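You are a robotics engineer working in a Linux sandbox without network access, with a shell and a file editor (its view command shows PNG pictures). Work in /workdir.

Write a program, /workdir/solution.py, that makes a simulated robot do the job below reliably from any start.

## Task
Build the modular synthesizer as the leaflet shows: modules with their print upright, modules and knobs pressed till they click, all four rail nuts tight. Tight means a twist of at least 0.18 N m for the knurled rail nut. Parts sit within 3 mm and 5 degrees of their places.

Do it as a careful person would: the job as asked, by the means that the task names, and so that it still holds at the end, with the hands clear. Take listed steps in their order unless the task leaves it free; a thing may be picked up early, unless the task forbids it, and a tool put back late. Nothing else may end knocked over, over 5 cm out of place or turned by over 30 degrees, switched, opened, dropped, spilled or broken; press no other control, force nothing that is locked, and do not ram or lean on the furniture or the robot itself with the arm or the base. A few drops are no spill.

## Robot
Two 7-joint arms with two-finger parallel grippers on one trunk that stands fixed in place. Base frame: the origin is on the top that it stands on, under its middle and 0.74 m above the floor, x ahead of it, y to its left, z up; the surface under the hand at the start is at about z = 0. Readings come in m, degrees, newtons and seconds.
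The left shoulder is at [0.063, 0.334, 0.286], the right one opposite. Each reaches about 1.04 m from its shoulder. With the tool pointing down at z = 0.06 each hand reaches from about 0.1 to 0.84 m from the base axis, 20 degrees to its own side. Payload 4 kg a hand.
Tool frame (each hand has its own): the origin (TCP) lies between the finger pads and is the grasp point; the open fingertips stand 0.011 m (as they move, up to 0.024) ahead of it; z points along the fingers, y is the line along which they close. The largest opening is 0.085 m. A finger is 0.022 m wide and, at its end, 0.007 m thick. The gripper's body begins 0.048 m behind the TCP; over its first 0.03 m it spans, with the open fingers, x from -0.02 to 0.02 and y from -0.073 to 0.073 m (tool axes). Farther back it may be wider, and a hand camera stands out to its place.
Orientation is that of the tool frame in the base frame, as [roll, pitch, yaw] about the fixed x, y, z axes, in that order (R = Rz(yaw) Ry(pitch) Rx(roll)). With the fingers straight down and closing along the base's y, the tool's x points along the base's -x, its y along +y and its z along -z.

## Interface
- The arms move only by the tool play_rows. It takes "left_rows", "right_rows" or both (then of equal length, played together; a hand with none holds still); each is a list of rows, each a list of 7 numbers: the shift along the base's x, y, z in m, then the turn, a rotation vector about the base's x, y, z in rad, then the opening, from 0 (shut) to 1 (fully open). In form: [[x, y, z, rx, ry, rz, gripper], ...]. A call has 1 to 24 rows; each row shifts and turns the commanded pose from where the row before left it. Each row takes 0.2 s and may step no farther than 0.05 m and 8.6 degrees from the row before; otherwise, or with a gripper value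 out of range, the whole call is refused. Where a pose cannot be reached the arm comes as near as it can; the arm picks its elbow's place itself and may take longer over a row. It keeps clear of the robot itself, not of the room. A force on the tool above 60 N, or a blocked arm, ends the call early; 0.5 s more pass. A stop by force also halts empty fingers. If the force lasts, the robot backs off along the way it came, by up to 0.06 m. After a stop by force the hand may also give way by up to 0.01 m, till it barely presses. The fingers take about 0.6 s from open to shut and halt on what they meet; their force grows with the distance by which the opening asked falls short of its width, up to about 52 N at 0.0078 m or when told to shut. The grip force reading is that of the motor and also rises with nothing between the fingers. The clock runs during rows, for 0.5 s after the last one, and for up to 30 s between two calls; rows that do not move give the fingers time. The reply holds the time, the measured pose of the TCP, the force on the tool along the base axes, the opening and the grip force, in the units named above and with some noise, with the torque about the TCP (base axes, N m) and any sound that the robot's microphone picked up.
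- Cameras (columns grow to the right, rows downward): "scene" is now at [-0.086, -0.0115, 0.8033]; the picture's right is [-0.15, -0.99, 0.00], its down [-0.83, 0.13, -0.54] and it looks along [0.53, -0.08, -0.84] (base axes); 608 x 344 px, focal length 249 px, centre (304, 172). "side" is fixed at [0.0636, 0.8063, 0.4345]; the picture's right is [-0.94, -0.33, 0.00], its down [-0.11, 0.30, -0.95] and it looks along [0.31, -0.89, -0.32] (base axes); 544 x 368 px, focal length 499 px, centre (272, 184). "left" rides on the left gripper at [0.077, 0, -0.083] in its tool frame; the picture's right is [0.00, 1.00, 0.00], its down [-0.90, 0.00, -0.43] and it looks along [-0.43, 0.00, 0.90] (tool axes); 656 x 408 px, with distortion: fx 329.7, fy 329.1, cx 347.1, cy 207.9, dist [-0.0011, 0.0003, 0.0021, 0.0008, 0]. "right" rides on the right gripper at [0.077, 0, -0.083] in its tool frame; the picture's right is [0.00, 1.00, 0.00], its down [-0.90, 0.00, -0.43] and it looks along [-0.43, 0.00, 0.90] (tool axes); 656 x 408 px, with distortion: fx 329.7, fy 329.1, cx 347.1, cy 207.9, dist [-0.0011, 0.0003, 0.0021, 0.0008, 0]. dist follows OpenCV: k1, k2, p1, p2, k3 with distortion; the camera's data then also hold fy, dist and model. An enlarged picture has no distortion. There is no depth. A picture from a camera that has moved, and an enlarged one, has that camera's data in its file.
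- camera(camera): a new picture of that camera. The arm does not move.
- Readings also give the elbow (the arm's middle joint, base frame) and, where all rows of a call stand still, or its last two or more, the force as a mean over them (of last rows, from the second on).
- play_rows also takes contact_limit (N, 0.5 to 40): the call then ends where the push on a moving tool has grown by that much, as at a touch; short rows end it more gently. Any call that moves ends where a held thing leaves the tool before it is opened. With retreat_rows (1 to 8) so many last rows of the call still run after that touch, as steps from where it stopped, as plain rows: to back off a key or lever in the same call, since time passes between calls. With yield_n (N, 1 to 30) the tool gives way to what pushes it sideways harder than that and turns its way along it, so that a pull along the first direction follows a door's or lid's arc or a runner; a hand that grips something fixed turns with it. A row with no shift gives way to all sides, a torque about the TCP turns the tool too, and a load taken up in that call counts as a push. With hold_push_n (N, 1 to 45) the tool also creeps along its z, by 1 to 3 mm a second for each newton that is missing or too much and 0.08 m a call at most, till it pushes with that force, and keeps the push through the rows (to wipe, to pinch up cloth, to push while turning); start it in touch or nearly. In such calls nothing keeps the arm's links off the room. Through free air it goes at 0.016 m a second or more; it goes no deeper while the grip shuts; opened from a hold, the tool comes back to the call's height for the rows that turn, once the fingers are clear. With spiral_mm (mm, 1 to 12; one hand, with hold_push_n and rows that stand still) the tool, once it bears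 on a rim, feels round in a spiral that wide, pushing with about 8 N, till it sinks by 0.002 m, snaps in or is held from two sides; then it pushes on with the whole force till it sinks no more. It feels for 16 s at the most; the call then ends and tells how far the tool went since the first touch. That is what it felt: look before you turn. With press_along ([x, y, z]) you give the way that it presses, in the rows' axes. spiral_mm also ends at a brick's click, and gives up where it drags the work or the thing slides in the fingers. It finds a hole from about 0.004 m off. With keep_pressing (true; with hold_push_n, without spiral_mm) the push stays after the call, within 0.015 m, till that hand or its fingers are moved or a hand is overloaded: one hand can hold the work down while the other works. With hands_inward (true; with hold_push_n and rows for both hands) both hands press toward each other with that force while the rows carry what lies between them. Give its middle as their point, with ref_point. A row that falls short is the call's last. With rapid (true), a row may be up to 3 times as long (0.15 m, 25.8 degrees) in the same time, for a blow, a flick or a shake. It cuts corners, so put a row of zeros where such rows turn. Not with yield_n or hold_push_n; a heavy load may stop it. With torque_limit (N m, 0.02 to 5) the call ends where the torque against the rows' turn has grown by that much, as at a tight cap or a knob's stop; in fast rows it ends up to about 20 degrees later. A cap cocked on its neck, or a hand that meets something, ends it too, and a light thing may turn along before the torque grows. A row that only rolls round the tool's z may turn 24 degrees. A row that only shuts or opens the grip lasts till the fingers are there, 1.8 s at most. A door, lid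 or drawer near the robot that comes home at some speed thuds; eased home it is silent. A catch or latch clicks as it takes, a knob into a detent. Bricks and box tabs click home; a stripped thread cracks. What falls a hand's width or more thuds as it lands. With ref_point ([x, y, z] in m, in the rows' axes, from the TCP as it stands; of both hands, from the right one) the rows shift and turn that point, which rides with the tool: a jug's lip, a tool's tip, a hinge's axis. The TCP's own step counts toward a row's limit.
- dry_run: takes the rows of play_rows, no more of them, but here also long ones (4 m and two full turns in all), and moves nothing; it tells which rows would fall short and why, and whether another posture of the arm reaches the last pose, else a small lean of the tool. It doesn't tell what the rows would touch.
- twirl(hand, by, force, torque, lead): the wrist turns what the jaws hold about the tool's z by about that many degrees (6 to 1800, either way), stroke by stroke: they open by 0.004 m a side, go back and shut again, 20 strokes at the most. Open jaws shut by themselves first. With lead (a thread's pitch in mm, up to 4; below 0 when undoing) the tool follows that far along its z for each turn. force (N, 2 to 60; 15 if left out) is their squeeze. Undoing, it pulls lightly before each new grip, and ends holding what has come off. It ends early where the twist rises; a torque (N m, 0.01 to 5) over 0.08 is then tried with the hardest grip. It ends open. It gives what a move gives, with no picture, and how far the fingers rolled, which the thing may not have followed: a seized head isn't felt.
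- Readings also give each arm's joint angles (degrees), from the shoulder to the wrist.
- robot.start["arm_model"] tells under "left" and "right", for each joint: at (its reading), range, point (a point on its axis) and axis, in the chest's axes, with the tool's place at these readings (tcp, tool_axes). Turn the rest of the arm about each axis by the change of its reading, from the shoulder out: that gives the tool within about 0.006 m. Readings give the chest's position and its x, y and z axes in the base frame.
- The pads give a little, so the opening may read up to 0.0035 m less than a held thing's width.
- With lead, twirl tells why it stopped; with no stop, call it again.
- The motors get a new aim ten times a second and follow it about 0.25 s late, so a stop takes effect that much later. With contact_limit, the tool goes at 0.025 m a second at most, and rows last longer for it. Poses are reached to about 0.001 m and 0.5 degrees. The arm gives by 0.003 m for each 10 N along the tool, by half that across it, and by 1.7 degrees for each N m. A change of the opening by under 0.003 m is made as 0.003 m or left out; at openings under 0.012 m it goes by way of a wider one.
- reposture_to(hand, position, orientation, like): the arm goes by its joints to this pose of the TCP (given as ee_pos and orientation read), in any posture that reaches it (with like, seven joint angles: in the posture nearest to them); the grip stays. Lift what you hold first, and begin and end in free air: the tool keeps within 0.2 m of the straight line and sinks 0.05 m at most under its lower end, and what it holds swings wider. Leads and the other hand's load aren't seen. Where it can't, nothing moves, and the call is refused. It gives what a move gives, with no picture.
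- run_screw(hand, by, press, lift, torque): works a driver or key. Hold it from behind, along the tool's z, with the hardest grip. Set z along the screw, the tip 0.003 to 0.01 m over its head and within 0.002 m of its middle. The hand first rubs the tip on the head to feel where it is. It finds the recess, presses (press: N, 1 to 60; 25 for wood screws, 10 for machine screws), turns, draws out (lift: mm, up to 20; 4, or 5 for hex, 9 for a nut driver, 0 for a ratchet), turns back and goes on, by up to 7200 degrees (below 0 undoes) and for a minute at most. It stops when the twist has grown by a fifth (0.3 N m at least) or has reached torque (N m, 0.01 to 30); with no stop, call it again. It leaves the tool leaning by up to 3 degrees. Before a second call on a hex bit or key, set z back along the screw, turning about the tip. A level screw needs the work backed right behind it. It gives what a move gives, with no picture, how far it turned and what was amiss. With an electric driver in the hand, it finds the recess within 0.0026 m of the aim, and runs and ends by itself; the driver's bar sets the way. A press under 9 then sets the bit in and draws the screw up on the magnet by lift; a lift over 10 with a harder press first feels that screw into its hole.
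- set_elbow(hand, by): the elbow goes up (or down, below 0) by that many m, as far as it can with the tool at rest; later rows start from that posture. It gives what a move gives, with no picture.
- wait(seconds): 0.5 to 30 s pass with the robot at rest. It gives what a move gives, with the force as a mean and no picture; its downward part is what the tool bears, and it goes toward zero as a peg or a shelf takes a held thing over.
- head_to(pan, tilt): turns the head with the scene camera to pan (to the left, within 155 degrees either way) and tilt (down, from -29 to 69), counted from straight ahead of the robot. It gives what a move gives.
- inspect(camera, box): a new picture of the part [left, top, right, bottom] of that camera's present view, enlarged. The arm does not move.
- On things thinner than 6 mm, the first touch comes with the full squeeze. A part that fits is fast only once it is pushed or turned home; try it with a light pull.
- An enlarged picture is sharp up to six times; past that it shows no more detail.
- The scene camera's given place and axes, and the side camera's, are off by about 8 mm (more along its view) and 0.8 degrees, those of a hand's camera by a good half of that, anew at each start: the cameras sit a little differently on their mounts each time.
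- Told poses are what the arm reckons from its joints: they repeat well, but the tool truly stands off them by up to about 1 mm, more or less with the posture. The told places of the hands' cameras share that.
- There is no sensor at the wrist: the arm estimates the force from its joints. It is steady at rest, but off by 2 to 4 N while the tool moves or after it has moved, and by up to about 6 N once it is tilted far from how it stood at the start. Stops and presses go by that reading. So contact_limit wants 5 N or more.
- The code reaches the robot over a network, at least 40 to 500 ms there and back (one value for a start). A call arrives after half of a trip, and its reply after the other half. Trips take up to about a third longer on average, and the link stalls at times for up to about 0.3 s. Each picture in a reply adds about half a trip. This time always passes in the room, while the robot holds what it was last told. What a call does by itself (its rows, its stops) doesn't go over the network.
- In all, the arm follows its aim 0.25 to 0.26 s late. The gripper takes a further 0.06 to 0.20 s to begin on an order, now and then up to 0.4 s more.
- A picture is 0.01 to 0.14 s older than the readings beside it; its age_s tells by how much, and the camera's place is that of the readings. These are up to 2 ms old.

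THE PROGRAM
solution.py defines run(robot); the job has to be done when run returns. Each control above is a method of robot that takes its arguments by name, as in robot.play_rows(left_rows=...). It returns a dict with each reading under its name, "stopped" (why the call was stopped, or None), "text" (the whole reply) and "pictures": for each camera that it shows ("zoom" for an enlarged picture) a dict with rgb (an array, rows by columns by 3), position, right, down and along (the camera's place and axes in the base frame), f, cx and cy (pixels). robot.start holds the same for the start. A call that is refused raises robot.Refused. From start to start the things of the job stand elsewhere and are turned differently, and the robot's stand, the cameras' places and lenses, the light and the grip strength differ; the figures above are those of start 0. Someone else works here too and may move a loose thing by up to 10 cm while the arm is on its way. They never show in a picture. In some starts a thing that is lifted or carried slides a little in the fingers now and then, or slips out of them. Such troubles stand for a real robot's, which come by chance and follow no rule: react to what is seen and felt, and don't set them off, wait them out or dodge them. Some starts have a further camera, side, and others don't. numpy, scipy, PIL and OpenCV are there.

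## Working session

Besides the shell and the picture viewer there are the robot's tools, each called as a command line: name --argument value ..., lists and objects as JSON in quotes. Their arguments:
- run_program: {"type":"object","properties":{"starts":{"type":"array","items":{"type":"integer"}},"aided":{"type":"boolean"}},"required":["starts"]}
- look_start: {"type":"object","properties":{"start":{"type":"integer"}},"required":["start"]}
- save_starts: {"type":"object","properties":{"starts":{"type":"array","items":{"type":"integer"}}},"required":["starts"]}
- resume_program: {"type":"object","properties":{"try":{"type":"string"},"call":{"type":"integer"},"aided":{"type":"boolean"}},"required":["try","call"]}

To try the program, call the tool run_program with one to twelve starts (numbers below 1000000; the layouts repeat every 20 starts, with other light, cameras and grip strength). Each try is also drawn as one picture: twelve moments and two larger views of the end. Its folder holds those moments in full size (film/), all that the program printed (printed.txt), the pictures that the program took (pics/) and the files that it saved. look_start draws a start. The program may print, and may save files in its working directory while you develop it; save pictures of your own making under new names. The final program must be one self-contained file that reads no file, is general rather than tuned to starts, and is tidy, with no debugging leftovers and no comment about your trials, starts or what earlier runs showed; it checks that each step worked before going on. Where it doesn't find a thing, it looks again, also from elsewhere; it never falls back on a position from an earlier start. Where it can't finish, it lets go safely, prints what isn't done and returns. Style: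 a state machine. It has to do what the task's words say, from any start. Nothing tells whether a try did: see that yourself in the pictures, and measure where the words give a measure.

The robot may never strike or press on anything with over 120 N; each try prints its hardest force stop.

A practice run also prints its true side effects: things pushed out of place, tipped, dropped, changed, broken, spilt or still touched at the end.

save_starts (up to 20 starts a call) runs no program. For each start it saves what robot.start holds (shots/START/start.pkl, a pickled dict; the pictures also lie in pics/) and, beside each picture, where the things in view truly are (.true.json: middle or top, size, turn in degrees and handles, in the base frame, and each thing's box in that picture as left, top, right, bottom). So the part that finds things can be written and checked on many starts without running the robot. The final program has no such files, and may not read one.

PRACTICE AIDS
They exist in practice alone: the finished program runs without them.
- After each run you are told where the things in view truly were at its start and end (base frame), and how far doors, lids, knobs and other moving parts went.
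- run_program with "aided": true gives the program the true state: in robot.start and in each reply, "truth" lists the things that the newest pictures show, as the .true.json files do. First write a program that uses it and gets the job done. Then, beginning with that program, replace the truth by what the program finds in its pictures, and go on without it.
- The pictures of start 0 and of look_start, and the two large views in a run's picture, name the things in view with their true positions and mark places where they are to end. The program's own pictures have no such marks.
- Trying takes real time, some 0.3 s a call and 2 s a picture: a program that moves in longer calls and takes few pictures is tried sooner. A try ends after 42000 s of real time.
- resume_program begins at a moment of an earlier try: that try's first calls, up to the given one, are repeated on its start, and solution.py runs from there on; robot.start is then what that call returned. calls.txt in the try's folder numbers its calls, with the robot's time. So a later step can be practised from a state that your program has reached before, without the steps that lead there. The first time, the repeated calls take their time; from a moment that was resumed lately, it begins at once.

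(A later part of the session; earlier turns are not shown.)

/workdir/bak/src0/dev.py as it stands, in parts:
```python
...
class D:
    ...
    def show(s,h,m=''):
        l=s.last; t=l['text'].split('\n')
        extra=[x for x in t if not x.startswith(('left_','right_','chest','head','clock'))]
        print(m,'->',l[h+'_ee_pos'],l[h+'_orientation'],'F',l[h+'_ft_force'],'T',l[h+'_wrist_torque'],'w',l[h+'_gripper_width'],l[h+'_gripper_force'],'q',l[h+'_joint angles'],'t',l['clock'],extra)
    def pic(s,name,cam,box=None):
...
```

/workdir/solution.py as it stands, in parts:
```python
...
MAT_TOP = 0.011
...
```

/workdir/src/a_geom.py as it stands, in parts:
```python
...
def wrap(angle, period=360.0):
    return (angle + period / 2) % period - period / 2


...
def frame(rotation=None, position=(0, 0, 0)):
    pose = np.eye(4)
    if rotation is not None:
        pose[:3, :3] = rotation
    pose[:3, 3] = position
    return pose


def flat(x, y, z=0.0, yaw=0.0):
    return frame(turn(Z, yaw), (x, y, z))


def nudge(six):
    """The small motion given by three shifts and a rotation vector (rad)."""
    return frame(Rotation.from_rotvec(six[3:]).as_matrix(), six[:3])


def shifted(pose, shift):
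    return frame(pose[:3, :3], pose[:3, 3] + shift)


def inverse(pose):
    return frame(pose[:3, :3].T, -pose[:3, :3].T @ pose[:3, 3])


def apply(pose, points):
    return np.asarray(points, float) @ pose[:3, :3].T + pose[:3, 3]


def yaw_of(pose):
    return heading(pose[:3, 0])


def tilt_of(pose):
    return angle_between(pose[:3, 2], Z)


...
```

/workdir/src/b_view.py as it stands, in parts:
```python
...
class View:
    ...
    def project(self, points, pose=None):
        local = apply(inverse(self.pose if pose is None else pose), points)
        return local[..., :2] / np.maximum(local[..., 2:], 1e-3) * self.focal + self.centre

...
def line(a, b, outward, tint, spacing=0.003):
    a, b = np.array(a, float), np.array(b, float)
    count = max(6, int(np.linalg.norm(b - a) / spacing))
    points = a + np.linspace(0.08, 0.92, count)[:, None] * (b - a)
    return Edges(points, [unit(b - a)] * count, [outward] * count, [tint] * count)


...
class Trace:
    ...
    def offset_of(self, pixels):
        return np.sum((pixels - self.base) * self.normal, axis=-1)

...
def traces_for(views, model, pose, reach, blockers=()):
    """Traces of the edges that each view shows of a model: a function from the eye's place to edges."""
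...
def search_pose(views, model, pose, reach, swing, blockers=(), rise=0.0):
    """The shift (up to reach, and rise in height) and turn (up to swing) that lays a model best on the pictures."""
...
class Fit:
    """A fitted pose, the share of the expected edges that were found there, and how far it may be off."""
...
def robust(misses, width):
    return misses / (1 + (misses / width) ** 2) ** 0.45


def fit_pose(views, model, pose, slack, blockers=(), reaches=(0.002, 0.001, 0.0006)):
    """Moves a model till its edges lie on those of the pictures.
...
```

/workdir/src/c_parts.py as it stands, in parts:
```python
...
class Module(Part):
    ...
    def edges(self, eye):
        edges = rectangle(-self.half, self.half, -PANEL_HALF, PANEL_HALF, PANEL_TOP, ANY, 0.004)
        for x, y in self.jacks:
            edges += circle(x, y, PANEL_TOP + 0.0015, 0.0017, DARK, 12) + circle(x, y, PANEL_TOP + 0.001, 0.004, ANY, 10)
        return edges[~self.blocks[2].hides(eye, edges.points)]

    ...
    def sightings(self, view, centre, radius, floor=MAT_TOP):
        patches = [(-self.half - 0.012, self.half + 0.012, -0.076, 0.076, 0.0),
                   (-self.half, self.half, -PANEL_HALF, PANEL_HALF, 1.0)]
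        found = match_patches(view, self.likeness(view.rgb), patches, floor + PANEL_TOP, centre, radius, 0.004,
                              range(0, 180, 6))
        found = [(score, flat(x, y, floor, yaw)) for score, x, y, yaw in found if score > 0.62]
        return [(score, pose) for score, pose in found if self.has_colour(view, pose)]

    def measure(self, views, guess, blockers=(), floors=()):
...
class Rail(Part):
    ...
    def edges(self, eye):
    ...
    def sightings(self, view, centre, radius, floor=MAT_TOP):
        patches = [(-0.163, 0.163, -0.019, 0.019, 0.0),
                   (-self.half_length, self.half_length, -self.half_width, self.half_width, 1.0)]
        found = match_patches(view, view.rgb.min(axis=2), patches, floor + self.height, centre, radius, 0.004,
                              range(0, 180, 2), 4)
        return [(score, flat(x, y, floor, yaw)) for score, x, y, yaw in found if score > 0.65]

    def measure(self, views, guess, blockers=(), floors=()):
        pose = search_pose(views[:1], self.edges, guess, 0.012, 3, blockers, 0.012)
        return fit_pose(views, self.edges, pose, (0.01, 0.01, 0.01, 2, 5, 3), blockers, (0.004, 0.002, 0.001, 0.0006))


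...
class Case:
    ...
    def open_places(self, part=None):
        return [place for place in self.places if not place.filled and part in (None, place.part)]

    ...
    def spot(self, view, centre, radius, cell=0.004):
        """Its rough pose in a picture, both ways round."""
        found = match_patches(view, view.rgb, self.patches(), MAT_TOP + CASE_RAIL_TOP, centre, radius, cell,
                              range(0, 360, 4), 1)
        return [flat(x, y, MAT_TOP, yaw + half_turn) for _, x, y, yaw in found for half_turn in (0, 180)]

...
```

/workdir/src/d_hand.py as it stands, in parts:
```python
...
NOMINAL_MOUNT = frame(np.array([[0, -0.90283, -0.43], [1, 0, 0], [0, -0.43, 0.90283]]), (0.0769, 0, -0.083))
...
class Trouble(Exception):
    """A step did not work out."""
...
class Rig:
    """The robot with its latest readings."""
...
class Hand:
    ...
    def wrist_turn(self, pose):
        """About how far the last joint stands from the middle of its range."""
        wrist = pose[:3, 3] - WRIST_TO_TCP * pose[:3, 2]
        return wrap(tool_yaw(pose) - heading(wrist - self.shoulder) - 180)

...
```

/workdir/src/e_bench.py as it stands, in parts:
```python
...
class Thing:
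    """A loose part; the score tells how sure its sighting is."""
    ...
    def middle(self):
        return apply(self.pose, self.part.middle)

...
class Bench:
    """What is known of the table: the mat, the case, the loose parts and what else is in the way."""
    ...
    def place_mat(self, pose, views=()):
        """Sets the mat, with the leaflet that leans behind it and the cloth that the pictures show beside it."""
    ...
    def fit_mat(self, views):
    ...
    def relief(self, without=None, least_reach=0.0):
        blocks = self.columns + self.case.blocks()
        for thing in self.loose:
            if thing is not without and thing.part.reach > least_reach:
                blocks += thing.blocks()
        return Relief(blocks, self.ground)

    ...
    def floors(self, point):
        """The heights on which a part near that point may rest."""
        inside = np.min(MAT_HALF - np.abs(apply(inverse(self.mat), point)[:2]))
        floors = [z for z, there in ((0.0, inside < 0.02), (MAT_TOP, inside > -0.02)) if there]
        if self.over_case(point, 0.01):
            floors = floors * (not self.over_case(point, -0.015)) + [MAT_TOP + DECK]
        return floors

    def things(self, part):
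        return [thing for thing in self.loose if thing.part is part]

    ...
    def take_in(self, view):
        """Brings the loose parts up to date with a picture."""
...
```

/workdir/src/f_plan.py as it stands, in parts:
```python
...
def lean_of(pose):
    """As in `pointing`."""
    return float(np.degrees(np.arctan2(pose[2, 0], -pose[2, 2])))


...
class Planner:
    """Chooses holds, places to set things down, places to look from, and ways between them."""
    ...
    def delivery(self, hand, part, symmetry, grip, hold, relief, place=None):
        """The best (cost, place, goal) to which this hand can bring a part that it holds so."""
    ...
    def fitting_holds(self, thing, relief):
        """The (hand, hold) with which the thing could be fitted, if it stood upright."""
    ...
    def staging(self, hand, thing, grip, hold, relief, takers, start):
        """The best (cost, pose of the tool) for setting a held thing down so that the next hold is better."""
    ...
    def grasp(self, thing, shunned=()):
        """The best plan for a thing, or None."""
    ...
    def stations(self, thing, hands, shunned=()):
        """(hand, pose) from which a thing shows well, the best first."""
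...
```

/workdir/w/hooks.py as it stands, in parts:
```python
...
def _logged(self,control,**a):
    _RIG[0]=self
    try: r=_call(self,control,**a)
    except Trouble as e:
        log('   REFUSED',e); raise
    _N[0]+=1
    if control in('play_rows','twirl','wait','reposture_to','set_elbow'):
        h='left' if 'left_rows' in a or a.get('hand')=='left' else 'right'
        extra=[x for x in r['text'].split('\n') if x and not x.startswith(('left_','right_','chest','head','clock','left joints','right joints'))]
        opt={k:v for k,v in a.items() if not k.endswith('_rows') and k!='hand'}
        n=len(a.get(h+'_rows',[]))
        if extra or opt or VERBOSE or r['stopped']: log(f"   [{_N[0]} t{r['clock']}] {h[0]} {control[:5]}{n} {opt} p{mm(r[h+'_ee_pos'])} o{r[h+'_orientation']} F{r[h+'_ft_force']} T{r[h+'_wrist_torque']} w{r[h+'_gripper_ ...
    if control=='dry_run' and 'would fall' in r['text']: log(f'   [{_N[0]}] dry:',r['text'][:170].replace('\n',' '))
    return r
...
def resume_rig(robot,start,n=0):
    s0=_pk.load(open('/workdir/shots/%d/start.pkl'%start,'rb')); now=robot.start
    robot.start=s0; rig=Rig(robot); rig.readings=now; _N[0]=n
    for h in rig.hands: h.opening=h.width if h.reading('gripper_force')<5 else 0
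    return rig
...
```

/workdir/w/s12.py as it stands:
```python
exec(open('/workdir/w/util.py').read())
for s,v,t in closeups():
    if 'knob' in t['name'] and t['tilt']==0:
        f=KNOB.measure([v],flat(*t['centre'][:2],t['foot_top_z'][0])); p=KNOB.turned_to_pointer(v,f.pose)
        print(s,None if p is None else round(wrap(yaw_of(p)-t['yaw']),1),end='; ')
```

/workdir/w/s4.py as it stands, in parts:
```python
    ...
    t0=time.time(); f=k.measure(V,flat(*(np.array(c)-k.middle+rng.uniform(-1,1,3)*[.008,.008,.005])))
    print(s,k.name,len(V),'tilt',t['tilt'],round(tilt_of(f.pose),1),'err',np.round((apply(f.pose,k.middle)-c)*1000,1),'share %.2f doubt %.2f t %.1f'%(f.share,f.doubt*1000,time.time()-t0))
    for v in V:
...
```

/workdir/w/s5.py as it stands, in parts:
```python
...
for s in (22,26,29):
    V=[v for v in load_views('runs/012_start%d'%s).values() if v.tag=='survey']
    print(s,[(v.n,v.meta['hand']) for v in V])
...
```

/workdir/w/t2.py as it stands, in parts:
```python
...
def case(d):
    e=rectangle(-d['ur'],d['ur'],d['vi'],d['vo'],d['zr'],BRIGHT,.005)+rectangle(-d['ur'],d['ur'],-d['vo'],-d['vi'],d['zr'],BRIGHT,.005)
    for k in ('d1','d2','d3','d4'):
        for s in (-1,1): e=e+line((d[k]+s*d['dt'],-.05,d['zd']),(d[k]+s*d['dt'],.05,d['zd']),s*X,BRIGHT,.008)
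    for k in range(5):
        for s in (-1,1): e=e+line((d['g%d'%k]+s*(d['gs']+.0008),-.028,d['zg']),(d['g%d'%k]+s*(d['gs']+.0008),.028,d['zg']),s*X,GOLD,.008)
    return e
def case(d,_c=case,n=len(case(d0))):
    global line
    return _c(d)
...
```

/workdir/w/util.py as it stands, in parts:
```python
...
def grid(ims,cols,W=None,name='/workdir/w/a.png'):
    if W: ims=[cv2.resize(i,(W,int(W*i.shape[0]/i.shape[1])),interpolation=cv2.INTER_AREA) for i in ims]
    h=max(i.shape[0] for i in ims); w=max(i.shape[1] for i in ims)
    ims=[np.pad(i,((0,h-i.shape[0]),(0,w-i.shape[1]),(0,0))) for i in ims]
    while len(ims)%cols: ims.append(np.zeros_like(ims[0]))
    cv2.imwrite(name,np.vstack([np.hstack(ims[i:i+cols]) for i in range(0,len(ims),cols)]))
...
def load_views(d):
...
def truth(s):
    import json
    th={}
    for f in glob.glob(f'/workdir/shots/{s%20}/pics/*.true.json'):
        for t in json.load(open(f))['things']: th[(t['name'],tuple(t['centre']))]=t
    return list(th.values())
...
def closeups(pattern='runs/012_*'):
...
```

```bash
cd /workdir && cat > src/g_calib.py <<'EOF'


# ---------------------------------------------------------------- the cameras' mounts

def sight_empty_case(view, case, first):
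    """The case's pose in a picture of a camera whose mount is only roughly known."""
    guesses = case.spot(view, case.pose[:2, 3], 0.15) if first else [case.pose]
    fits = [Fit(case.pose)]
    for guess in guesses:
        pose = search_pose([view], case.edges, guess, 0.008 if first else 0.016, 3, rise=0.02 if first else 0.004)
        fits.append(fit_pose([view], case.edges, pose, (0.01, 0.01, 0.01, 1.5, 1.5, 3), reaches=(0.003, 0.002, 0.001)))
    return max(fits, key=lambda fit: fit.share)


def solve_mount(case, sightings):
    """The camera's true place on the hand and the case's pose, from the case as seen in several pictures."""
    traces = [(view, traces_for([view], case.edges, pose, 0.001)[0]) for view, pose in sightings]
    peaks = [trace.peaks() for _, trace in traces]
    start = on_mat(sightings[0][1])
    slack = np.concatenate([[0.008] * 3, [0.015] * 3, [0.02, 0.02, 0.0003, 0.001, 0.001, 0.05],
                            ([0.0002] * 3 + [0.0006] * 3) * len(sightings)])

    def misses(change):
        parts = (change * slack).reshape(-1, 6)
        mount, placed = NOMINAL_MOUNT @ nudge(parts[0]), start @ nudge(parts[1])
        return np.concatenate([
            (trace.offset_of(view.project(apply(placed, trace.edges.points), view.tool @ mount @ nudge(play)))
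             - offsets)[found] for (view, trace), (offsets, found), play in zip(traces, peaks, parts[2:])])

    change = np.zeros(len(slack))
    for width in (30, 2, 0.7):
        change = least_squares(lambda c: np.concatenate([robust(misses(c), width), 0.7 * c]), change, max_nfev=12).x
    if np.abs(change[12:]).max() > 6:
        raise Trouble("the pictures of the case disagree")
    parts = (change * slack).reshape(-1, 6)
    return NOMINAL_MOUNT @ nudge(parts[0]), on_mat(start @ nudge(parts[1]))


def on_mat(pose):
    return flat(pose[0, 3], pose[1, 3], MAT_TOP, yaw_of(pose))
EOF
cat > w/t_bench.py <<'EOF'
exec(open('/workdir/w/util.py').read())
import time
def mk_bench(s,V=None):
    d='runs/012_start%d'%s; V=[v for v in load_views(d).values() if v.tag=='survey']
    cal=pickle.load(open(d+'/cal.pkl','rb'))
    b=Bench([np.array([.063,.334,.286]),np.array([.063,-.334,.286])]); b.case.pose=cal['right'][0]
    t0=time.time(); b.place_mat(flat(b.case.pose[0,3]+.06,b.case.pose[1,3],MAT_TOP)); b.fit_mat(V); t1=time.time()
    for v in V: b.take_in(v)
    return b,V,t1-t0,time.time()-t1
if __name__=='__main__':
  ims=[]
  for s in map(int,sys.argv[1:]):
    b,V,ta,tb=mk_bench(s); T=truth(s)
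    out=[]
    for t in b.loose:
        e=min([np.linalg.norm(np.subtract(x['centre'][:2],t.middle[:2])) for x in T if t.part.name in x['name']]+[9])
        out.append('%s%.2f/%s'%(t.part.name[:4],t.score,'%d'%(e*1000) if e<.03 else '(%.2f,%.2f)'%tuple(t.middle[:2])))
    print(s,'mat-case',np.round((b.mat-b.case.pose)[:2,3]*1000),round(yaw_of(b.mat),1),'t %.1f %.1f'%(ta,tb),' '.join(sorted(out)))
    h=b.relief().maps[0][100:550,200:950][::-1,::-1]
    ims.append(cv2.applyColorMap(np.uint8(np.clip(h/.12,0,1)*255),cv2.COLORMAP_TURBO))
  grid(ims,3,600)
EOF
python w/t_bench.py 21 22 23 24 25 26 28 29 30 32
```

```text
21 mat-case [59.  0.] 0.1 t 1.0 8.8 clam0.91/1 clam0.93/2 enve0.88/0 filt0.74/3 knob0.40/(0.38,0.12) knob0.72/(0.22,-0.40) knob0.80/1 knob0.82/1 knob0.90/2 knob0.97/(0.41,-0.42) knob0.98/(0.36,-0.43) knob0.98/2 knob1.00/(0.47,-0.28) osci0.91/1 outp0.89/0 rail0.77/(0.21,0.49) rail0.95/0 rail0.95/3 rail0.96/0 rail0.99/3 wobb0.83/3
22 mat-case [60.  1.] -0.1 t 2.2 8.8 clam0.92/0 clam0.92/2 enve0.87/1 filt0.90/0 knob0.57/(0.21,-0.47) knob0.59/1 knob0.67/0 knob0.79/0 knob0.81/(0.39,-0.49) knob0.81/2 knob0.85/(0.38,-0.37) knob0.86/(0.41,-0.61) osci0.94/0 outp0.89/1 rail0.73/(0.21,0.40) rail0.74/(0.21,0.44) rail0.98/0 rail0.99/0 rail1.00/1 wobb0.89/3
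23 mat-case [60. -0.] -0.0 t 2.2 8.1 clam0.89/0 clam0.89/1 enve0.89/1 filt0.87/4 knob0.51/(0.28,0.49) knob0.69/5 knob0.88/0 knob0.90/0 knob0.93/(0.19,-0.01) knob0.94/1 knob0.97/(0.34,-0.06) knob0.98/(0.36,-0.28) knob1.04/(0.26,-0.26) osci0.92/1 outp0.89/1 rail0.74/(0.21,0.74) rail0.93/4 rail0.94/1 rail0.94/2 rail0.96/7 wobb0.84/0
24 mat-case [60.  0.] -0.1 t 1.6 8.5 clam0.88/1 clam0.90/2 enve0.88/1 filt0.83/2 knob0.47/(0.40,0.37) knob0.79/1 knob0.86/1 knob0.87/(0.27,-0.29) knob0.88/3 knob0.92/(0.30,-0.26) knob0.97/(0.34,-0.26) knob0.98/0 knob1.10/(0.38,-0.44) osci0.91/2 outp0.89/2 rail0.69/(0.21,0.54) rail0.93/4 rail0.94/1 rail0.95/0 rail0.96/2 wobb0.74/0
25 mat-case [60. -0.] 0.0 t 1.7 8.8 clam0.88/2 clam0.93/2 enve0.84/2 filt0.87/1 knob0.46/(0.48,0.20) knob0.53/(0.43,-0.50) knob0.78/(0.19,-0.48) knob0.80/(0.24,-0.52) knob0.80/0 knob0.83/(0.22,-0.37) knob0.84/2 knob0.89/1 knob0.92/(0.35,-0.36) osci0.92/1 outp0.89/1 rail0.75/(0.22,0.44) rail0.94/1 rail0.94/2 rail0.97/1 rail1.00/2 wobb0.86/2
26 mat-case [60. -0.] -0.1 t 1.5 8.7 clam0.86/0 clam0.87/(0.47,-0.22) enve0.92/1 filt0.87/3 knob0.39/(0.45,-0.52) knob0.49/(0.36,0.13) knob0.89/0 knob0.95/(0.38,-0.68) knob0.96/0 knob0.98/(0.38,-0.49) knob0.99/(0.34,-0.46) knob0.99/0 osci0.91/2 outp0.92/1 rail0.80/(0.21,0.34) rail0.86/2 rail0.88/3 rail0.89/3 rail0.90/3 wobb0.91/2
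28 mat-case [60. -0.] -0.0 t 1.7 8.3 clam0.90/0 clam0.90/2 enve0.89/2 filt0.86/3 knob0.58/(0.20,0.30) knob0.82/2 knob0.86/(0.18,-0.42) knob0.90/2 knob0.91/(0.19,-0.38) knob0.93/(0.26,-0.44) knob0.95/(0.29,-0.38) knob0.99/1 knob1.02/4 osci0.90/2 outp0.77/0 rail0.92/3 rail0.93/4 rail0.93/5 rail0.94/3 wobb0.84/1
29 mat-case [ 51. -26.] -0.1 t 1.0 8.5 clam0.86/0 clam0.93/1 enve0.90/1 filt0.85/3 knob0.41/(0.53,0.46) knob0.51/(0.22,0.45) knob0.86/(0.21,-0.64) knob0.86/3 knob0.87/(0.24,-0.52) knob0.91/1 knob0.94/1 knob0.95/(0.48,-0.43) knob0.96/0 osci0.92/1 outp0.88/1 rail0.79/(0.21,0.34) rail0.90/5 rail0.91/5 rail0.99/2 rail1.00/1 wobb0.90/0
30 mat-case [ 55. -13.] 0.0 t 1.0 8.7 clam0.91/1 clam0.91/1 enve0.90/2 filt0.89/1 knob0.48/(0.17,0.80) knob0.84/(0.15,-0.21) knob0.84/1 knob0.89/(0.16,-0.07) knob0.93/2 knob0.95/(0.33,-0.10) knob0.99/2 knob1.00/1 osci0.92/2 outp0.88/1 rail0.74/(0.16,0.69) rail0.93/0 rail0.93/2 rail0.93/4 rail0.98/1 wobb0.85/2
32 mat-case [60.  0.] 0.0 t 1.7 8.3 clam0.91/0 clam0.94/2 enve0.51/4 filt0.84/2 knob0.39/(0.18,-0.37) knob0.49/(0.35,0.21) knob0.60/0 knob0.74/0 knob0.80/1 knob0.84/(0.27,-0.40) knob0.85/(0.38,-0.55) knob0.87/(0.34,-0.36) knob0.96/2 osci0.93/0 outp0.90/1 rail0.78/(0.21,0.44) rail0.96/3 rail0.98/0 rail0.99/1 rail1.00/2 wobb0.90/2
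```

View /workdir/w/a.png

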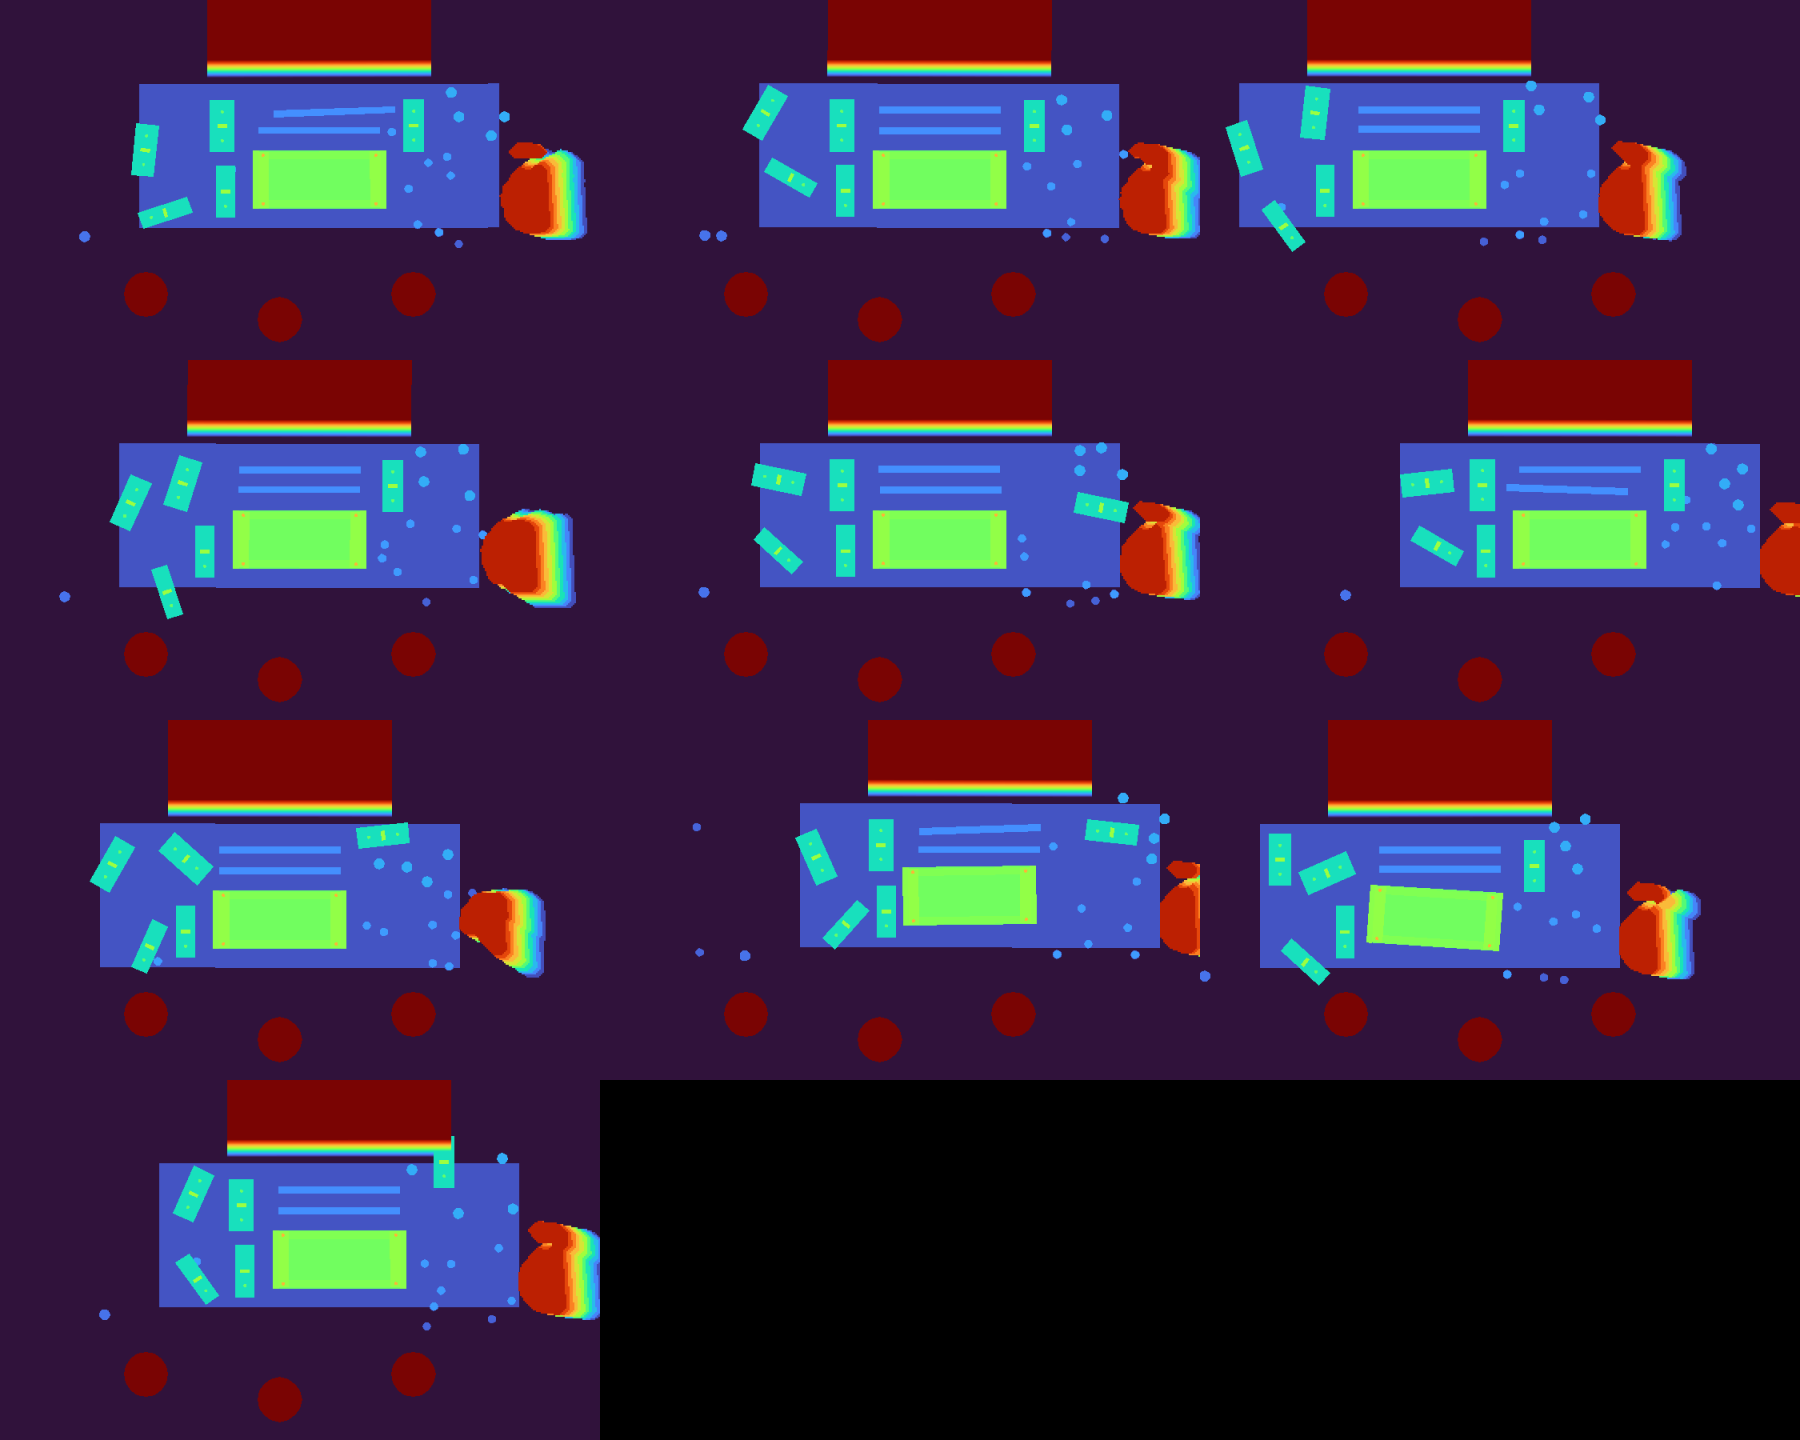

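```bash
cd /workdir && cat > w/t_plan.py <<'EOF'
_n=__name__; __name__='x'
exec(open('/workdir/w/t_bench.py').read())
import os
class FR:
    class Refused(Exception): pass
def fake_rig(s):
    r=FR(); r.start=pickle.load(open('/workdir/shots/%d/start.pkl'%(s%20),'rb')); rig=Rig(r)
    for h in rig.hands: put(h,h.rest)
    return rig
def put(h,p):
    h.rig.readings[h.name+'_ee_pos']=list(p[:3,3]); h.rig.readings[h.name+'_orientation']=list(Rotation.from_matrix(p[:3,:3]).as_euler('xyz',degrees=True))
    j=list(h.rig.readings[h.name+'_joint angles']); j[6]=-h.side*h.wrist_turn(p); h.rig.readings[h.name+'_joint angles']=j
def bench_for(s):
    f='/workdir/w/bench%d.pkl'%s
    if not os.path.exists(f):
        b,V,_,_=mk_bench(s); T=truth(s); C=closeups('runs/012_start%d'%s); out=[]
        for t in b.loose:
            if t.score<.56 and t.part is KNOB or t.part is NUT and t.score<.82: continue
            vs=[v for _,v,x in C if np.linalg.norm(np.subtract(x['centre'][:2],t.middle[:2]))<.015]
            if not vs and t.part in MODULES:
                x=[x for x in T if x['name']==t.part.name][0]; t.pose=flat(*t.pose[:3,3],x['yaw'])
            if vs:
                fit=t.part.measure(vs,t.pose,(),b.floors(t.middle)); t.pose=fit.pose
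                if t.part in MODULES:
                    x=[x for x in T if x['name']==t.part.name][0]; print('  mod',t.part.name,'share %.2f'%fit.share,np.round((t.pose[:2,3]-x['centre'][:2])*1000,1),'z',round(t.pose[2,3]*1000,1),x['foot_top_z'],round(wrap(yaw_of(t.pose)-x['yaw']),1),round(tilt_of(t.pose),1),x['tilt'])
            out.append((t.part.name,t.pose,t.score))
        pickle.dump((b.case.pose,b.mat,b.ground,out),open(f,'wb'))
    c,m,g,out=pickle.load(open(f,'rb'))
    b=Bench([np.array([.063,.334,.286]),np.array([.063,-.334,.286])]); b.case.pose=c; b.mat=m; b.ground=g
    P={p.name:p for p in MODULES+[RAIL,NUT,KNOB]}
    b.loose=[Thing(P[n],p,sc) for n,p,sc in out]
    return b
def pstr(p): return '(%.2f,%.2f,%.3f)y%d t%d'%(*p[:3,3],yaw_of(p),tilt_of(p))
if _n=='__main__':
  for s in map(int,sys.argv[1:]):
    b=bench_for(s); rig=fake_rig(s); pl=Planner(rig,b); print('==',s); rng=np.random.default_rng(s); line=[]; worst=0
    while b.case.open_places():
        part=b.case.open_places()[0].part; things=b.things(part)
        if not things: print('none of',part.name); b.case.open_places()[0].filled=True; continue
        th=things[0]; desc=''; p0=pstr(th.pose); odd=False
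        for k in range(5):
            if part is KNOB and tilt_of(th.pose)<30 and len(th.symmetry)>1: th.pose=th.pose@flat(0,0,0,rng.uniform(0,360)); th.symmetry=(0,)
            t0=time.time(); st=pl.stations(th,rig.hands); plan=pl.grasp(th); worst=max(worst,time.time()-t0)
            if not st: desc+=' NOSTATION'; odd=True
            if plan is None: desc+=' NOPLAN'; odd=True; break
            h=plan.hand; tool=th.pose@plan.hold.grip; rig.working=h; put(h,shifted(tool,.05*Z)); rel=b.relief(th)
            desc+=' %s%.1f'%(h.name[0],plan.cost)
            if plan.direct:
                c,place,goal=pl.delivery(h,part,th.symmetry,plan.hold.grip,plan.hold,rel); place.filled=True; put(h,shifted(goal@plan.hold.grip,.05*Z)); break
            odd=True
            c,dst=pl.staging(h,th,plan.hold.grip,plan.hold,rel,pl.fitting_holds(th,rel),th.middle)
            th.pose=dst@inverse(plan.hold.grip); desc+='[lean %d>%d %s]'%(lean_of(tool),lean_of(dst),pstr(th.pose)); put(h,shifted(dst,.05*Z))
            if tilt_of(th.pose)<35: th.pose=frame(Rotation.align_vectors([Z],[th.pose[:3,2]])[0].as_matrix()@th.pose[:3,:3],[*th.middle[:2],MAT_TOP])
        else: desc+=' LOOP'
        if 'NOPLAN' in desc or 'LOOP' in desc: b.case.open_places()[0].filled=True
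        b.loose.remove(th)
        if odd: print('  ',part.name[:8],p0,desc)
        else: line.append(part.name[:2]+desc)
    print('  ',', '.join(line),'| worst %.1fs'%worst)
EOF
time python w/t_plan.py 21 22 23
```

```text
  mod oscillator module share 0.96 [-2.8  0.8] z 11.1 [0.011, 0.059] -0.2 0.5 0
  mod envelope module share 0.91 [-0.2  0.7] z 10.1 [0.011, 0.059] -0.1 0.8 0
== 21
   rail nut (0.51,-0.56,0.012)y-176 t90  r21.2[lean 11>12 (0.54,-0.51,0.024)y180 t90] r12.0[lean -12>59 (0.54,-0.52,0.013)y-179 t17] r0.8
   knob (0.24,-0.35,0.008)y0 t0  r13.1[lean 24>24 (0.40,-0.32,0.011)y-9 t0] r3.0
   knob (0.19,-0.45,-0.003)y0 t0  r12.5[lean -24>-24 (0.38,-0.42,0.011)y145 t0] r3.2
   knob (0.22,-0.40,0.009)y0 t0  r12.2[lean -24>-24 (0.40,-0.32,0.011)y24 t0] r3.0
   os l0.7, wo r3.5, fi l0.6, en r0.6, ou r0.0, cl r3.9, cl r1.2, ra r0.3, ra r0.3, ra r0.1, kn r2.3, kn r1.2, kn r1.4, kn r1.5, kn l7.2 | worst 6.8sTraceback (most recent call last):
  File "/workdir/w/t_plan.py", line 36, in <module>
    b=bench_for(s); rig=fake_rig(s); pl=Planner(rig,b); print('==',s); rng=np.random.default_rng(s); line=[]; worst=0
  File "/workdir/w/t_plan.py", line 16, in bench_for
    b,V,_,_=mk_bench(s); T=truth(s); C=closeups('runs/012_start%d'%s); out=[]
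            ~~~~~~~~^^^
  File "<string>", line 6, in mk_bench
  File "/workdir/src/e_bench.py", line 76, in __init__
    self.case = Case()
                ~~~~^^
  File "/workdir/src/c_parts.py", line 412, in __init__
    self.own_edges += rectangle(-0.1271, 0.1271, inner, outer, CASE_RAIL_TOP, BRIGHT, 0.005)
                      ~~~~~~~~~^^^^^^^^^^^^^^^^^^^^^^^^^^^^^^^^^^^^^^^^^^^^^^^^^^^^^^^^^^^^^
  File "/workdir/src/b_view.py", line 95, in rectangle
    return (line((x0, y0, z), (x1, y0, z), -Y, tint, spacing) + line((x0, y1, z), (x1, y1, z), Y, tint, spacing)
            ~~~~^^^^^^^^^^^^^^^^^^^^^^^^^^^^^^^^^^^^^^^^^^^^^
TypeError: 'list' object is not callable

real	0m47.298s
user	0m48.167s
sys	0m0.168s
```

```bash
cd /workdir && sed -i 's/line=\[\]/fine=[]/; s/line.append/fine.append/; s/join(line)/join(fine)/' w/t_plan.py && export OMP_NUM_THREADS=1 OPENBLAS_NUM_THREADS=1; (python w/t_plan.py 22 23 24 25 > w/o1.txt 2>&1 &  python w/t_plan.py 26 28 29 30 32 > w/o2.txt 2>&1; wait); cat w/o1.txt w/o2.txt
```

```text
  mod oscillator module share 0.94 [0.2 0.5] z 10.6 [0.011, 0.059] -0.1 0.6 0
  mod envelope module share 0.83 [-0.7  0.6] z 10.2 [0.011, 0.059] -0.1 1.0 0
== 22
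none of rail nut
   knob (0.41,-0.61,0.008)y0 t0  r12.3[lean -23>-23 (0.40,-0.57,0.012)y-130 t0] r6.4[lean 0>0 (0.40,-0.57,0.011)y-130 t0] r6.4[lean 0>0 (0.40,-0.57,0.011)y-130 t0] r6.4[lean 0>0 (0.40,-0.57,0.011)y-130 t0] r6.4[lean 0>0 (0.40,-0.57,0.011)y-130 t0] LOOP
   knob (0.22,-0.42,0.008)y0 t0  r10.4[lean -24>-24 (0.42,-0.37,0.012)y154 t0] r0.9
   knob (0.21,-0.56,0.009)y87 t91  r16.7[lean 61>-29 (0.34,-0.55,0.014)y104 t0] r6.5[lean 0>0 (0.34,-0.55,0.011)y105 t0] r6.4[lean 0>0 (0.34,-0.55,0.011)y105 t0] r6.4[lean 0>0 (0.34,-0.55,0.011)y105 t0] r6.4[lean 0>0 (0.34,-0.55,0.011)y105 t0] LOOP
   knob (0.24,-0.48,0.013)y0 t0  r7.9[lean -12>-12 (0.36,-0.47,0.011)y-55 t0] r1.1
   knob (0.21,-0.47,-0.003)y0 t0  r12.3[lean -23>-23 (0.36,-0.47,0.011)y-60 t0] r3.1
   os l0.7, wo l0.2, fi l0.1, en r0.7, ou r0.0, cl r3.2, cl r0.5, ra r0.3, ra r0.3, ra r0.1, kn r1.3, kn r3.9, kn r2.0 | worst 6.6s
  mod oscillator module share 0.99 [0.3 0. ] z 10.5 [0.011, 0.059] -0.4 0.3 0
  mod envelope module share 0.99 [0.5 0.6] z 10.4 [0.011, 0.059] -0.1 0.4 0
== 23
   wobbler  (0.23,0.49,0.011)y-55 t0  l8.5[lean -19>-19 (0.30,0.47,0.011)y-59 t0] l0.3
   rail nut (0.50,-0.31,0.002)y0 t3  r16.1[lean -8>-12 (0.48,-0.27,0.011)y0 t0] r2.3
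   rail nut (0.56,-0.28,0.012)y0 t0  r7.1[lean 0>0 (0.50,-0.19,0.011)y0 t0] l1.0
   knob (0.26,-0.26,0.008)y0 t0  l9.1[lean 0>0 (0.28,-0.23,0.011)y-165 t0] l2.6
   knob (0.36,-0.28,0.008)y0 t0  l7.5[lean 0>0 (0.36,-0.25,0.011)y-125 t0] l6.5[lean 0>0 (0.36,-0.25,0.011)y-125 t0] l6.5[lean 0>0 (0.36,-0.25,0.011)y-125 t0] l6.5[lean 0>0 (0.36,-0.25,0.011)y-125 t0] l6.5[lean 0>0 (0.36,-0.25,0.011)y-125 t0] LOOP
   knob (0.34,-0.06,0.008)y0 t0  l6.9[lean 0>0 (0.30,-0.07,0.011)y45 t0] l1.8
   knob (0.21,-0.09,0.009)y129 t88  l14.4[lean -10>59 (0.26,-0.11,0.014)y89 t18] l3.0
   os l0.7, fi l0.0, en l0.0, ou l0.5, cl l2.0, cl l1.8, ra r1.3, ra r0.3, kn l1.5, kn l1.4, kn l0.8, kn l1.3 | worst 3.9s
  mod oscillator module share 0.99 [-0.8  1.2] z 10.7 [0.011, 0.059] -0.0 0.3 0
  mod envelope module share 0.96 [-0.1  0.2] z 10.7 [0.011, 0.059] -0.2 0.3 0
  mod wobbler module share 0.80 [4.2 0.6] z 10.4 [-0.003, 0.07] -0.4 11.3 11
== 24
   wobbler  (0.22,0.28,0.010)y103 t11  l11.7[lean -19>-29 (0.30,0.25,0.011)y90 t0] r1.1
   knob (0.36,-0.51,0.008)y0 t0  NOPLAN
   knob (0.20,-0.37,0.001)y0 t1  r11.6[lean -22>-24 (0.34,-0.27,0.012)y-44 t0] l4.1
   knob (0.25,-0.49,0.008)y0 t0  NOPLAN
   os l0.7, fi l0.7, en r0.6, ou r0.3, cl r0.6, cl r1.9, ra r0.3, ra r0.4, ra r0.3, ra r0.1, kn r1.6, kn r1.9, kn l7.0, kn l1.7, kn l4.6 | worst 4.6s
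  mod oscillator module share 0.96 [0.2 0.2] z 10.5 [0.011, 0.059] -0.1 0.5 0
  mod envelope module share 0.91 [ 0.6 -0.7] z 11.0 [0.011, 0.059] 0.6 0.8 0
== 25
   rail nut (0.51,-0.60,0.006)y-171 t51  r13.3[lean 2>53 (0.50,-0.57,0.011)y-165 t0] r0.3
   knob (0.35,-0.36,0.008)y0 t0  r10.2[lean 0>0 (0.40,-0.37,0.011)y65 t0] r2.4
   knob (0.31,-0.36,0.008)y0 t0  r9.8[lean 12>12 (0.40,-0.37,0.011)y4 t0] r0.9
   knob (0.21,-0.59,0.001)y0 t0  r12.4[lean 35>36 (0.40,-0.47,0.011)y100 t0] r0.7
   knob (0.22,-0.37,0.008)y0 t0  r10.6[lean -24>-24 (0.42,-0.37,0.012)y130 t0] r1.5
   knob (0.24,-0.52,0.008)y0 t0  r9.8[lean 12>12 (0.34,-0.51,0.011)y15 t0] r1.2
   knob (0.20,-0.54,-0.003)y0 t0  r10.8[lean 12>12 (0.32,-0.53,0.011)y75 t0] r7.0[lean 0>0 (0.34,-0.53,0.011)y75 t0] r4.1
   knob (0.19,-0.48,-0.003)y0 t0  r11.4[lean -12>-12 (0.36,-0.47,0.011)y-9 t0] r1.3
none of knob
   os l0.7, wo l0.5, fi l0.2, en r0.7, ou r0.0, cl r1.2, cl r0.5, ra r0.4, ra r0.1, ra r1.9 | worst 4.9s
  mod oscillator module share 0.91 [1.4 0.1] z 10.5 [0.011, 0.059] -0.1 0.7 0
  mod envelope module share 0.97 [-0.1 -0.2] z 10.2 [0.011, 0.059] -0.1 0.4 0
== 26
   knob (0.34,-0.46,0.008)y0 t0  r8.5[lean 0>0 (0.38,-0.47,0.011)y-100 t0] r2.3
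   knob (0.38,-0.68,0.008)y0 t0  r7.9[lean 0>0 (0.38,-0.67,0.011)y-65 t0] r6.4[lean 0>0 (0.38,-0.67,0.011)y-65 t0] r6.4[lean 0>0 (0.38,-0.67,0.011)y-65 t0] r6.4[lean 0>0 (0.38,-0.67,0.011)y-65 t0] r6.4[lean 0>0 (0.38,-0.67,0.011)y-65 t0] LOOP
none of knob
none of knob
   os r0.7, wo r0.1, fi r0.2, en r0.0, ou r0.0, cl r1.6, cl r0.5, ra r0.2, ra r0.3, ra r0.1, ra r1.5, kn r1.4, kn r0.7, kn r1.4, kn r2.5 | worst 0.8s
  mod oscillator module share 0.93 [-0.3  0.4] z 10.6 [0.011, 0.059] 0.2 0.7 0
  mod envelope module share 0.97 [-0.4 -0.6] z 10.7 [0.011, 0.059] -0.0 0.6 0
== 28
   wobbler  (0.23,0.32,0.011)y65 t0  l9.1[lean 29>29 (0.35,0.30,0.011)y59 t0] l0.1
   envelope (0.51,-0.26,0.011)y-173 t0  r8.1[lean 9>9 (0.49,-0.24,0.011)y180 t0] r0.0
   knob (0.29,-0.38,0.008)y0 t0  r10.6[lean -12>-12 (0.33,-0.28,0.011)y-89 t0] l1.7
   knob (0.19,-0.38,0.008)y0 t0  r15.0[lean -24>-24 (0.27,-0.22,0.011)y-15 t0] l1.5
   knob (0.36,-0.42,0.008)y0 t0  r9.0[lean 0>0 (0.39,-0.42,0.011)y20 t0] r6.9[lean 0>0 (0.39,-0.42,0.011)y20 t0] r6.9[lean 0>0 (0.39,-0.42,0.011)y20 t0] r6.9[lean 0>0 (0.39,-0.42,0.011)y20 t0] r6.9[lean 0>0 (0.39,-0.42,0.011)y20 t0] LOOP
   knob (0.18,-0.42,0.008)y0 t0  NOPLAN
   knob (0.26,-0.44,0.008)y0 t0  NOPLAN
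   knob (0.37,-0.47,0.009)y172 t89  NOPLAN
   os l0.8, fi l0.1, ou r0.4, cl r0.5, cl r3.2, ra r0.7, ra r0.3, ra r0.3, ra r0.2, kn l6.8, kn l2.1 | worst 3.3s
  mod oscillator module share 0.93 [ 0.3 -0.2] z 10.7 [0.011, 0.059] -0.0 0.5 0
  mod envelope module share 0.95 [-1.7  0.5] z 9.7 [0.011, 0.059] -0.2 0.5 0
== 29
   clamp ra (0.47,-0.25,0.011)y89 t0  NOPLAN
   rail nut (0.55,-0.70,0.010)y-178 t91  r15.3[lean -13>59 (0.54,-0.63,0.013)y179 t17] r0.3
   rail nut (0.60,-0.61,0.011)y-90 t88  r12.5[lean -10>60 (0.56,-0.59,0.013)y-89 t17] r0.3
   knob (0.24,-0.52,0.008)y0 t0  r9.9[lean -12>-12 (0.34,-0.51,0.011)y50 t0] r3.1
   knob (0.21,-0.44,0.008)y0 t0  r10.1[lean -23>-23 (0.40,-0.45,0.012)y135 t0] r2.9
none of knob
   os l0.7, wo l0.1, fi l0.1, en r0.7, ou r0.0, cl r0.5, ra r0.1, ra r1.0, kn r1.4, kn r2.1, kn r2.8, kn r1.4, kn r3.2 | worst 4.5s
  mod oscillator module share 1.00 [-1.2 -0.6] z 10.9 [0.011, 0.059] 0.3 0.3 0
  mod envelope module share 0.98 [-0.7 -0.4] z 10.7 [0.011, 0.059] -0.3 0.3 0
== 30
   wobbler  (0.19,0.44,0.011)y-40 t0  l10.4[lean -19>-19 (0.33,0.40,0.011)y-90 t0] l0.5
   output m (0.27,0.34,0.011)y-89 t0  l9.2[lean -9>-9 (0.35,0.34,0.011)y-90 t0] l0.3
   rail nut (0.54,-0.26,0.015)y-90 t90  r12.3[lean -12>59 (0.51,-0.24,0.013)y-120 t17] r2.1
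   knob (0.33,-0.10,0.008)y0 t0  l6.9[lean 0>0 (0.33,-0.12,0.011)y35 t0] l0.8
   knob (0.28,-0.29,0.008)y0 t0  l10.0[lean 0>0 (0.29,-0.24,0.011)y-145 t0] l3.1
   knob (0.15,-0.21,-0.003)y0 t0  r13.9[lean -23>-23 (0.21,-0.12,0.011)y-70 t0] l3.3
   knob (0.16,-0.16,-0.003)y0 t0  l7.7[lean 0>0 (0.21,-0.12,0.011)y120 t0] l2.8
none of knob
   os l0.6, fi l0.0, en l0.0, cl l0.6, cl l1.9, ra r1.0, ra r0.4, ra r0.6, kn l1.5, kn l1.3, kn l3.0 | worst 1.6s
  mod oscillator module share 0.91 [0.2 0.3] z 10.7 [0.011, 0.059] -0.2 0.7 0
  mod envelope module share 0.88 [-5.1 -0.3] z 9.1 [-0.003, 0.071] -0.4 11.9 12
== 32
   envelope (0.59,-0.42,0.009)y82 t11  NOPLAN
   rail nut (0.60,-0.56,0.011)y-87 t91  r14.0[lean -13>59 (0.56,-0.55,0.013)y-89 t17] r0.1
   knob (0.27,-0.40,0.008)y0 t0  r9.9[lean -12>-12 (0.38,-0.41,0.011)y110 t0] r1.1
   knob (0.23,-0.39,0.008)y0 t0  r12.4[lean 24>24 (0.38,-0.41,0.011)y-104 t0] r1.3
   knob (0.20,-0.53,-0.003)y0 t0  r10.4[lean -12>-12 (0.34,-0.51,0.011)y-5 t0] r1.1
   knob (0.25,-0.58,0.008)y0 t0  r12.0[lean 0>0 (0.34,-0.53,0.011)y-15 t0] r0.9
none of knob
   os l0.7, wo l0.5, fi l0.1, ou l0.3, cl l4.0, cl l1.3, ra r0.9, ra r1.3, ra r2.0, kn r2.3, kn r3.6, kn r9.3 | worst 4.8s
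```

```bash
cd /workdir && python - <<'EOF'
exec(open('/workdir/w/util.py').read())
for s in range(20):
    T=truth(s); c=[t for t in T if 'case' in t['name']][0]; cp=flat(*c['centre'][:2],0,c['yaw'])
    out=[]
    for t in T:
        if t['name']=='clamp rail':
            p=inverse(cp)@flat(*t['centre'][:2],0,t['yaw']); out.append('(%d,%d,%.0f)'%(p[0,3]*1000,p[1,3]*1000,wrap(yaw_of(p),180)))
    print(s,c['centre'][:2],c['yaw'],out)
import glob
V=load_views('runs/010_start0') if glob.glob('runs/010_start0/views.pkl') else {}
print([(n,round(v.meta['width'],3),round(v.focal[0])) for n,v in V.items()])
EOF
ls runs/008_start0 runs/009_start0 | head -80 | tr '\n' ' '
```

```text
0 [0.35, -0.15] -90.0 ['(0,125,-1)', '(0,175,1)']
1 [0.35, -0.1] -90.0 ['(0,125,-1)', '(36,169,2)']
2 [0.35, -0.15] -90.0 ['(0,125,-1)', '(0,175,1)']
3 [0.35, 0.15] -90.0 ['(0,125,-1)', '(0,175,1)']
4 [0.35, -0.05] -90.0 ['(0,125,-1)', '(0,175,1)']
5 [0.35, -0.15] -90.0 ['(0,125,-1)', '(0,175,1)']
6 [0.35, -0.25] -90.0 ['(0,125,-1)', '(0,175,1)']
7 [0.35, 0.15] -90.0 ['(0,125,-1)', '(0,175,1)']
8 [0.3, 0.0] -90.0 ['(0,125,-1)', '(0,175,1)']
9 [0.36, -0.225] -89.0 ['(27,114,-2)', '(27,164,0)']
10 [0.304, 0.113] 86.0 ['(-4,-121,3)', '(-1,-171,5)']
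11 [0.35, -0.15] -90.0 ['(0,125,-1)', '(0,175,1)']
12 [0.35, -0.15] -90.0 ['(0,125,-1)', '(0,175,1)']
13 [0.347, -0.256] -91.0 ['(0,125,0)', '(0,175,1)']
14 [0.35, -0.15] -90.0 ['(0,125,-1)', '(0,175,1)']
15 [0.35, 0.15] -90.0 ['(0,125,-1)', '(0,175,1)']
16 [0.35, -0.15] -90.0 ['(0,125,-1)', '(-49,164,-4)']
17 [0.35, -0.25] -90.0 ['(0,125,-1)', '(0,175,1)']
18 [0.35, -0.25] -90.0 ['(0,125,-1)', '(0,175,1)']
19 [0.35, -0.25] -90.0 ['(0,125,-1)', '(0,175,1)']
[(175, 0.038, 624), (179, 0.035, 915), (181, 0.019, 914), (184, 0.019, 818), (186, 0.019, 798), (193, 0.019, 790), (196, 0.029, 1104), (200, 0.036, 913), (202, 0.019, 913), (205, 0.019, 816), (207, 0.019, 847), (215, 0.019, 821), (218, 0.029, 1099)]
runs/008_start0: calls.txt film film.png log.txt pics printed.txt solution.py v0020.png v0040.png v0060.png v0080.png v0100.png v0106.png v0108.png v0114.png v0115.png v0117.png v0118.png v0123.png views.pkl  runs/009_start0: calls.txt film film.png log.txt pics printed.txt solution.py v0130.png v0132.png v0134.png v0140.png v0141.png v0143.png v0144.png v0149.png v0155.png v0157.png v0163.png v0165.png v0167.png v0169.png v0171.png v0173.png views.pkl 
```

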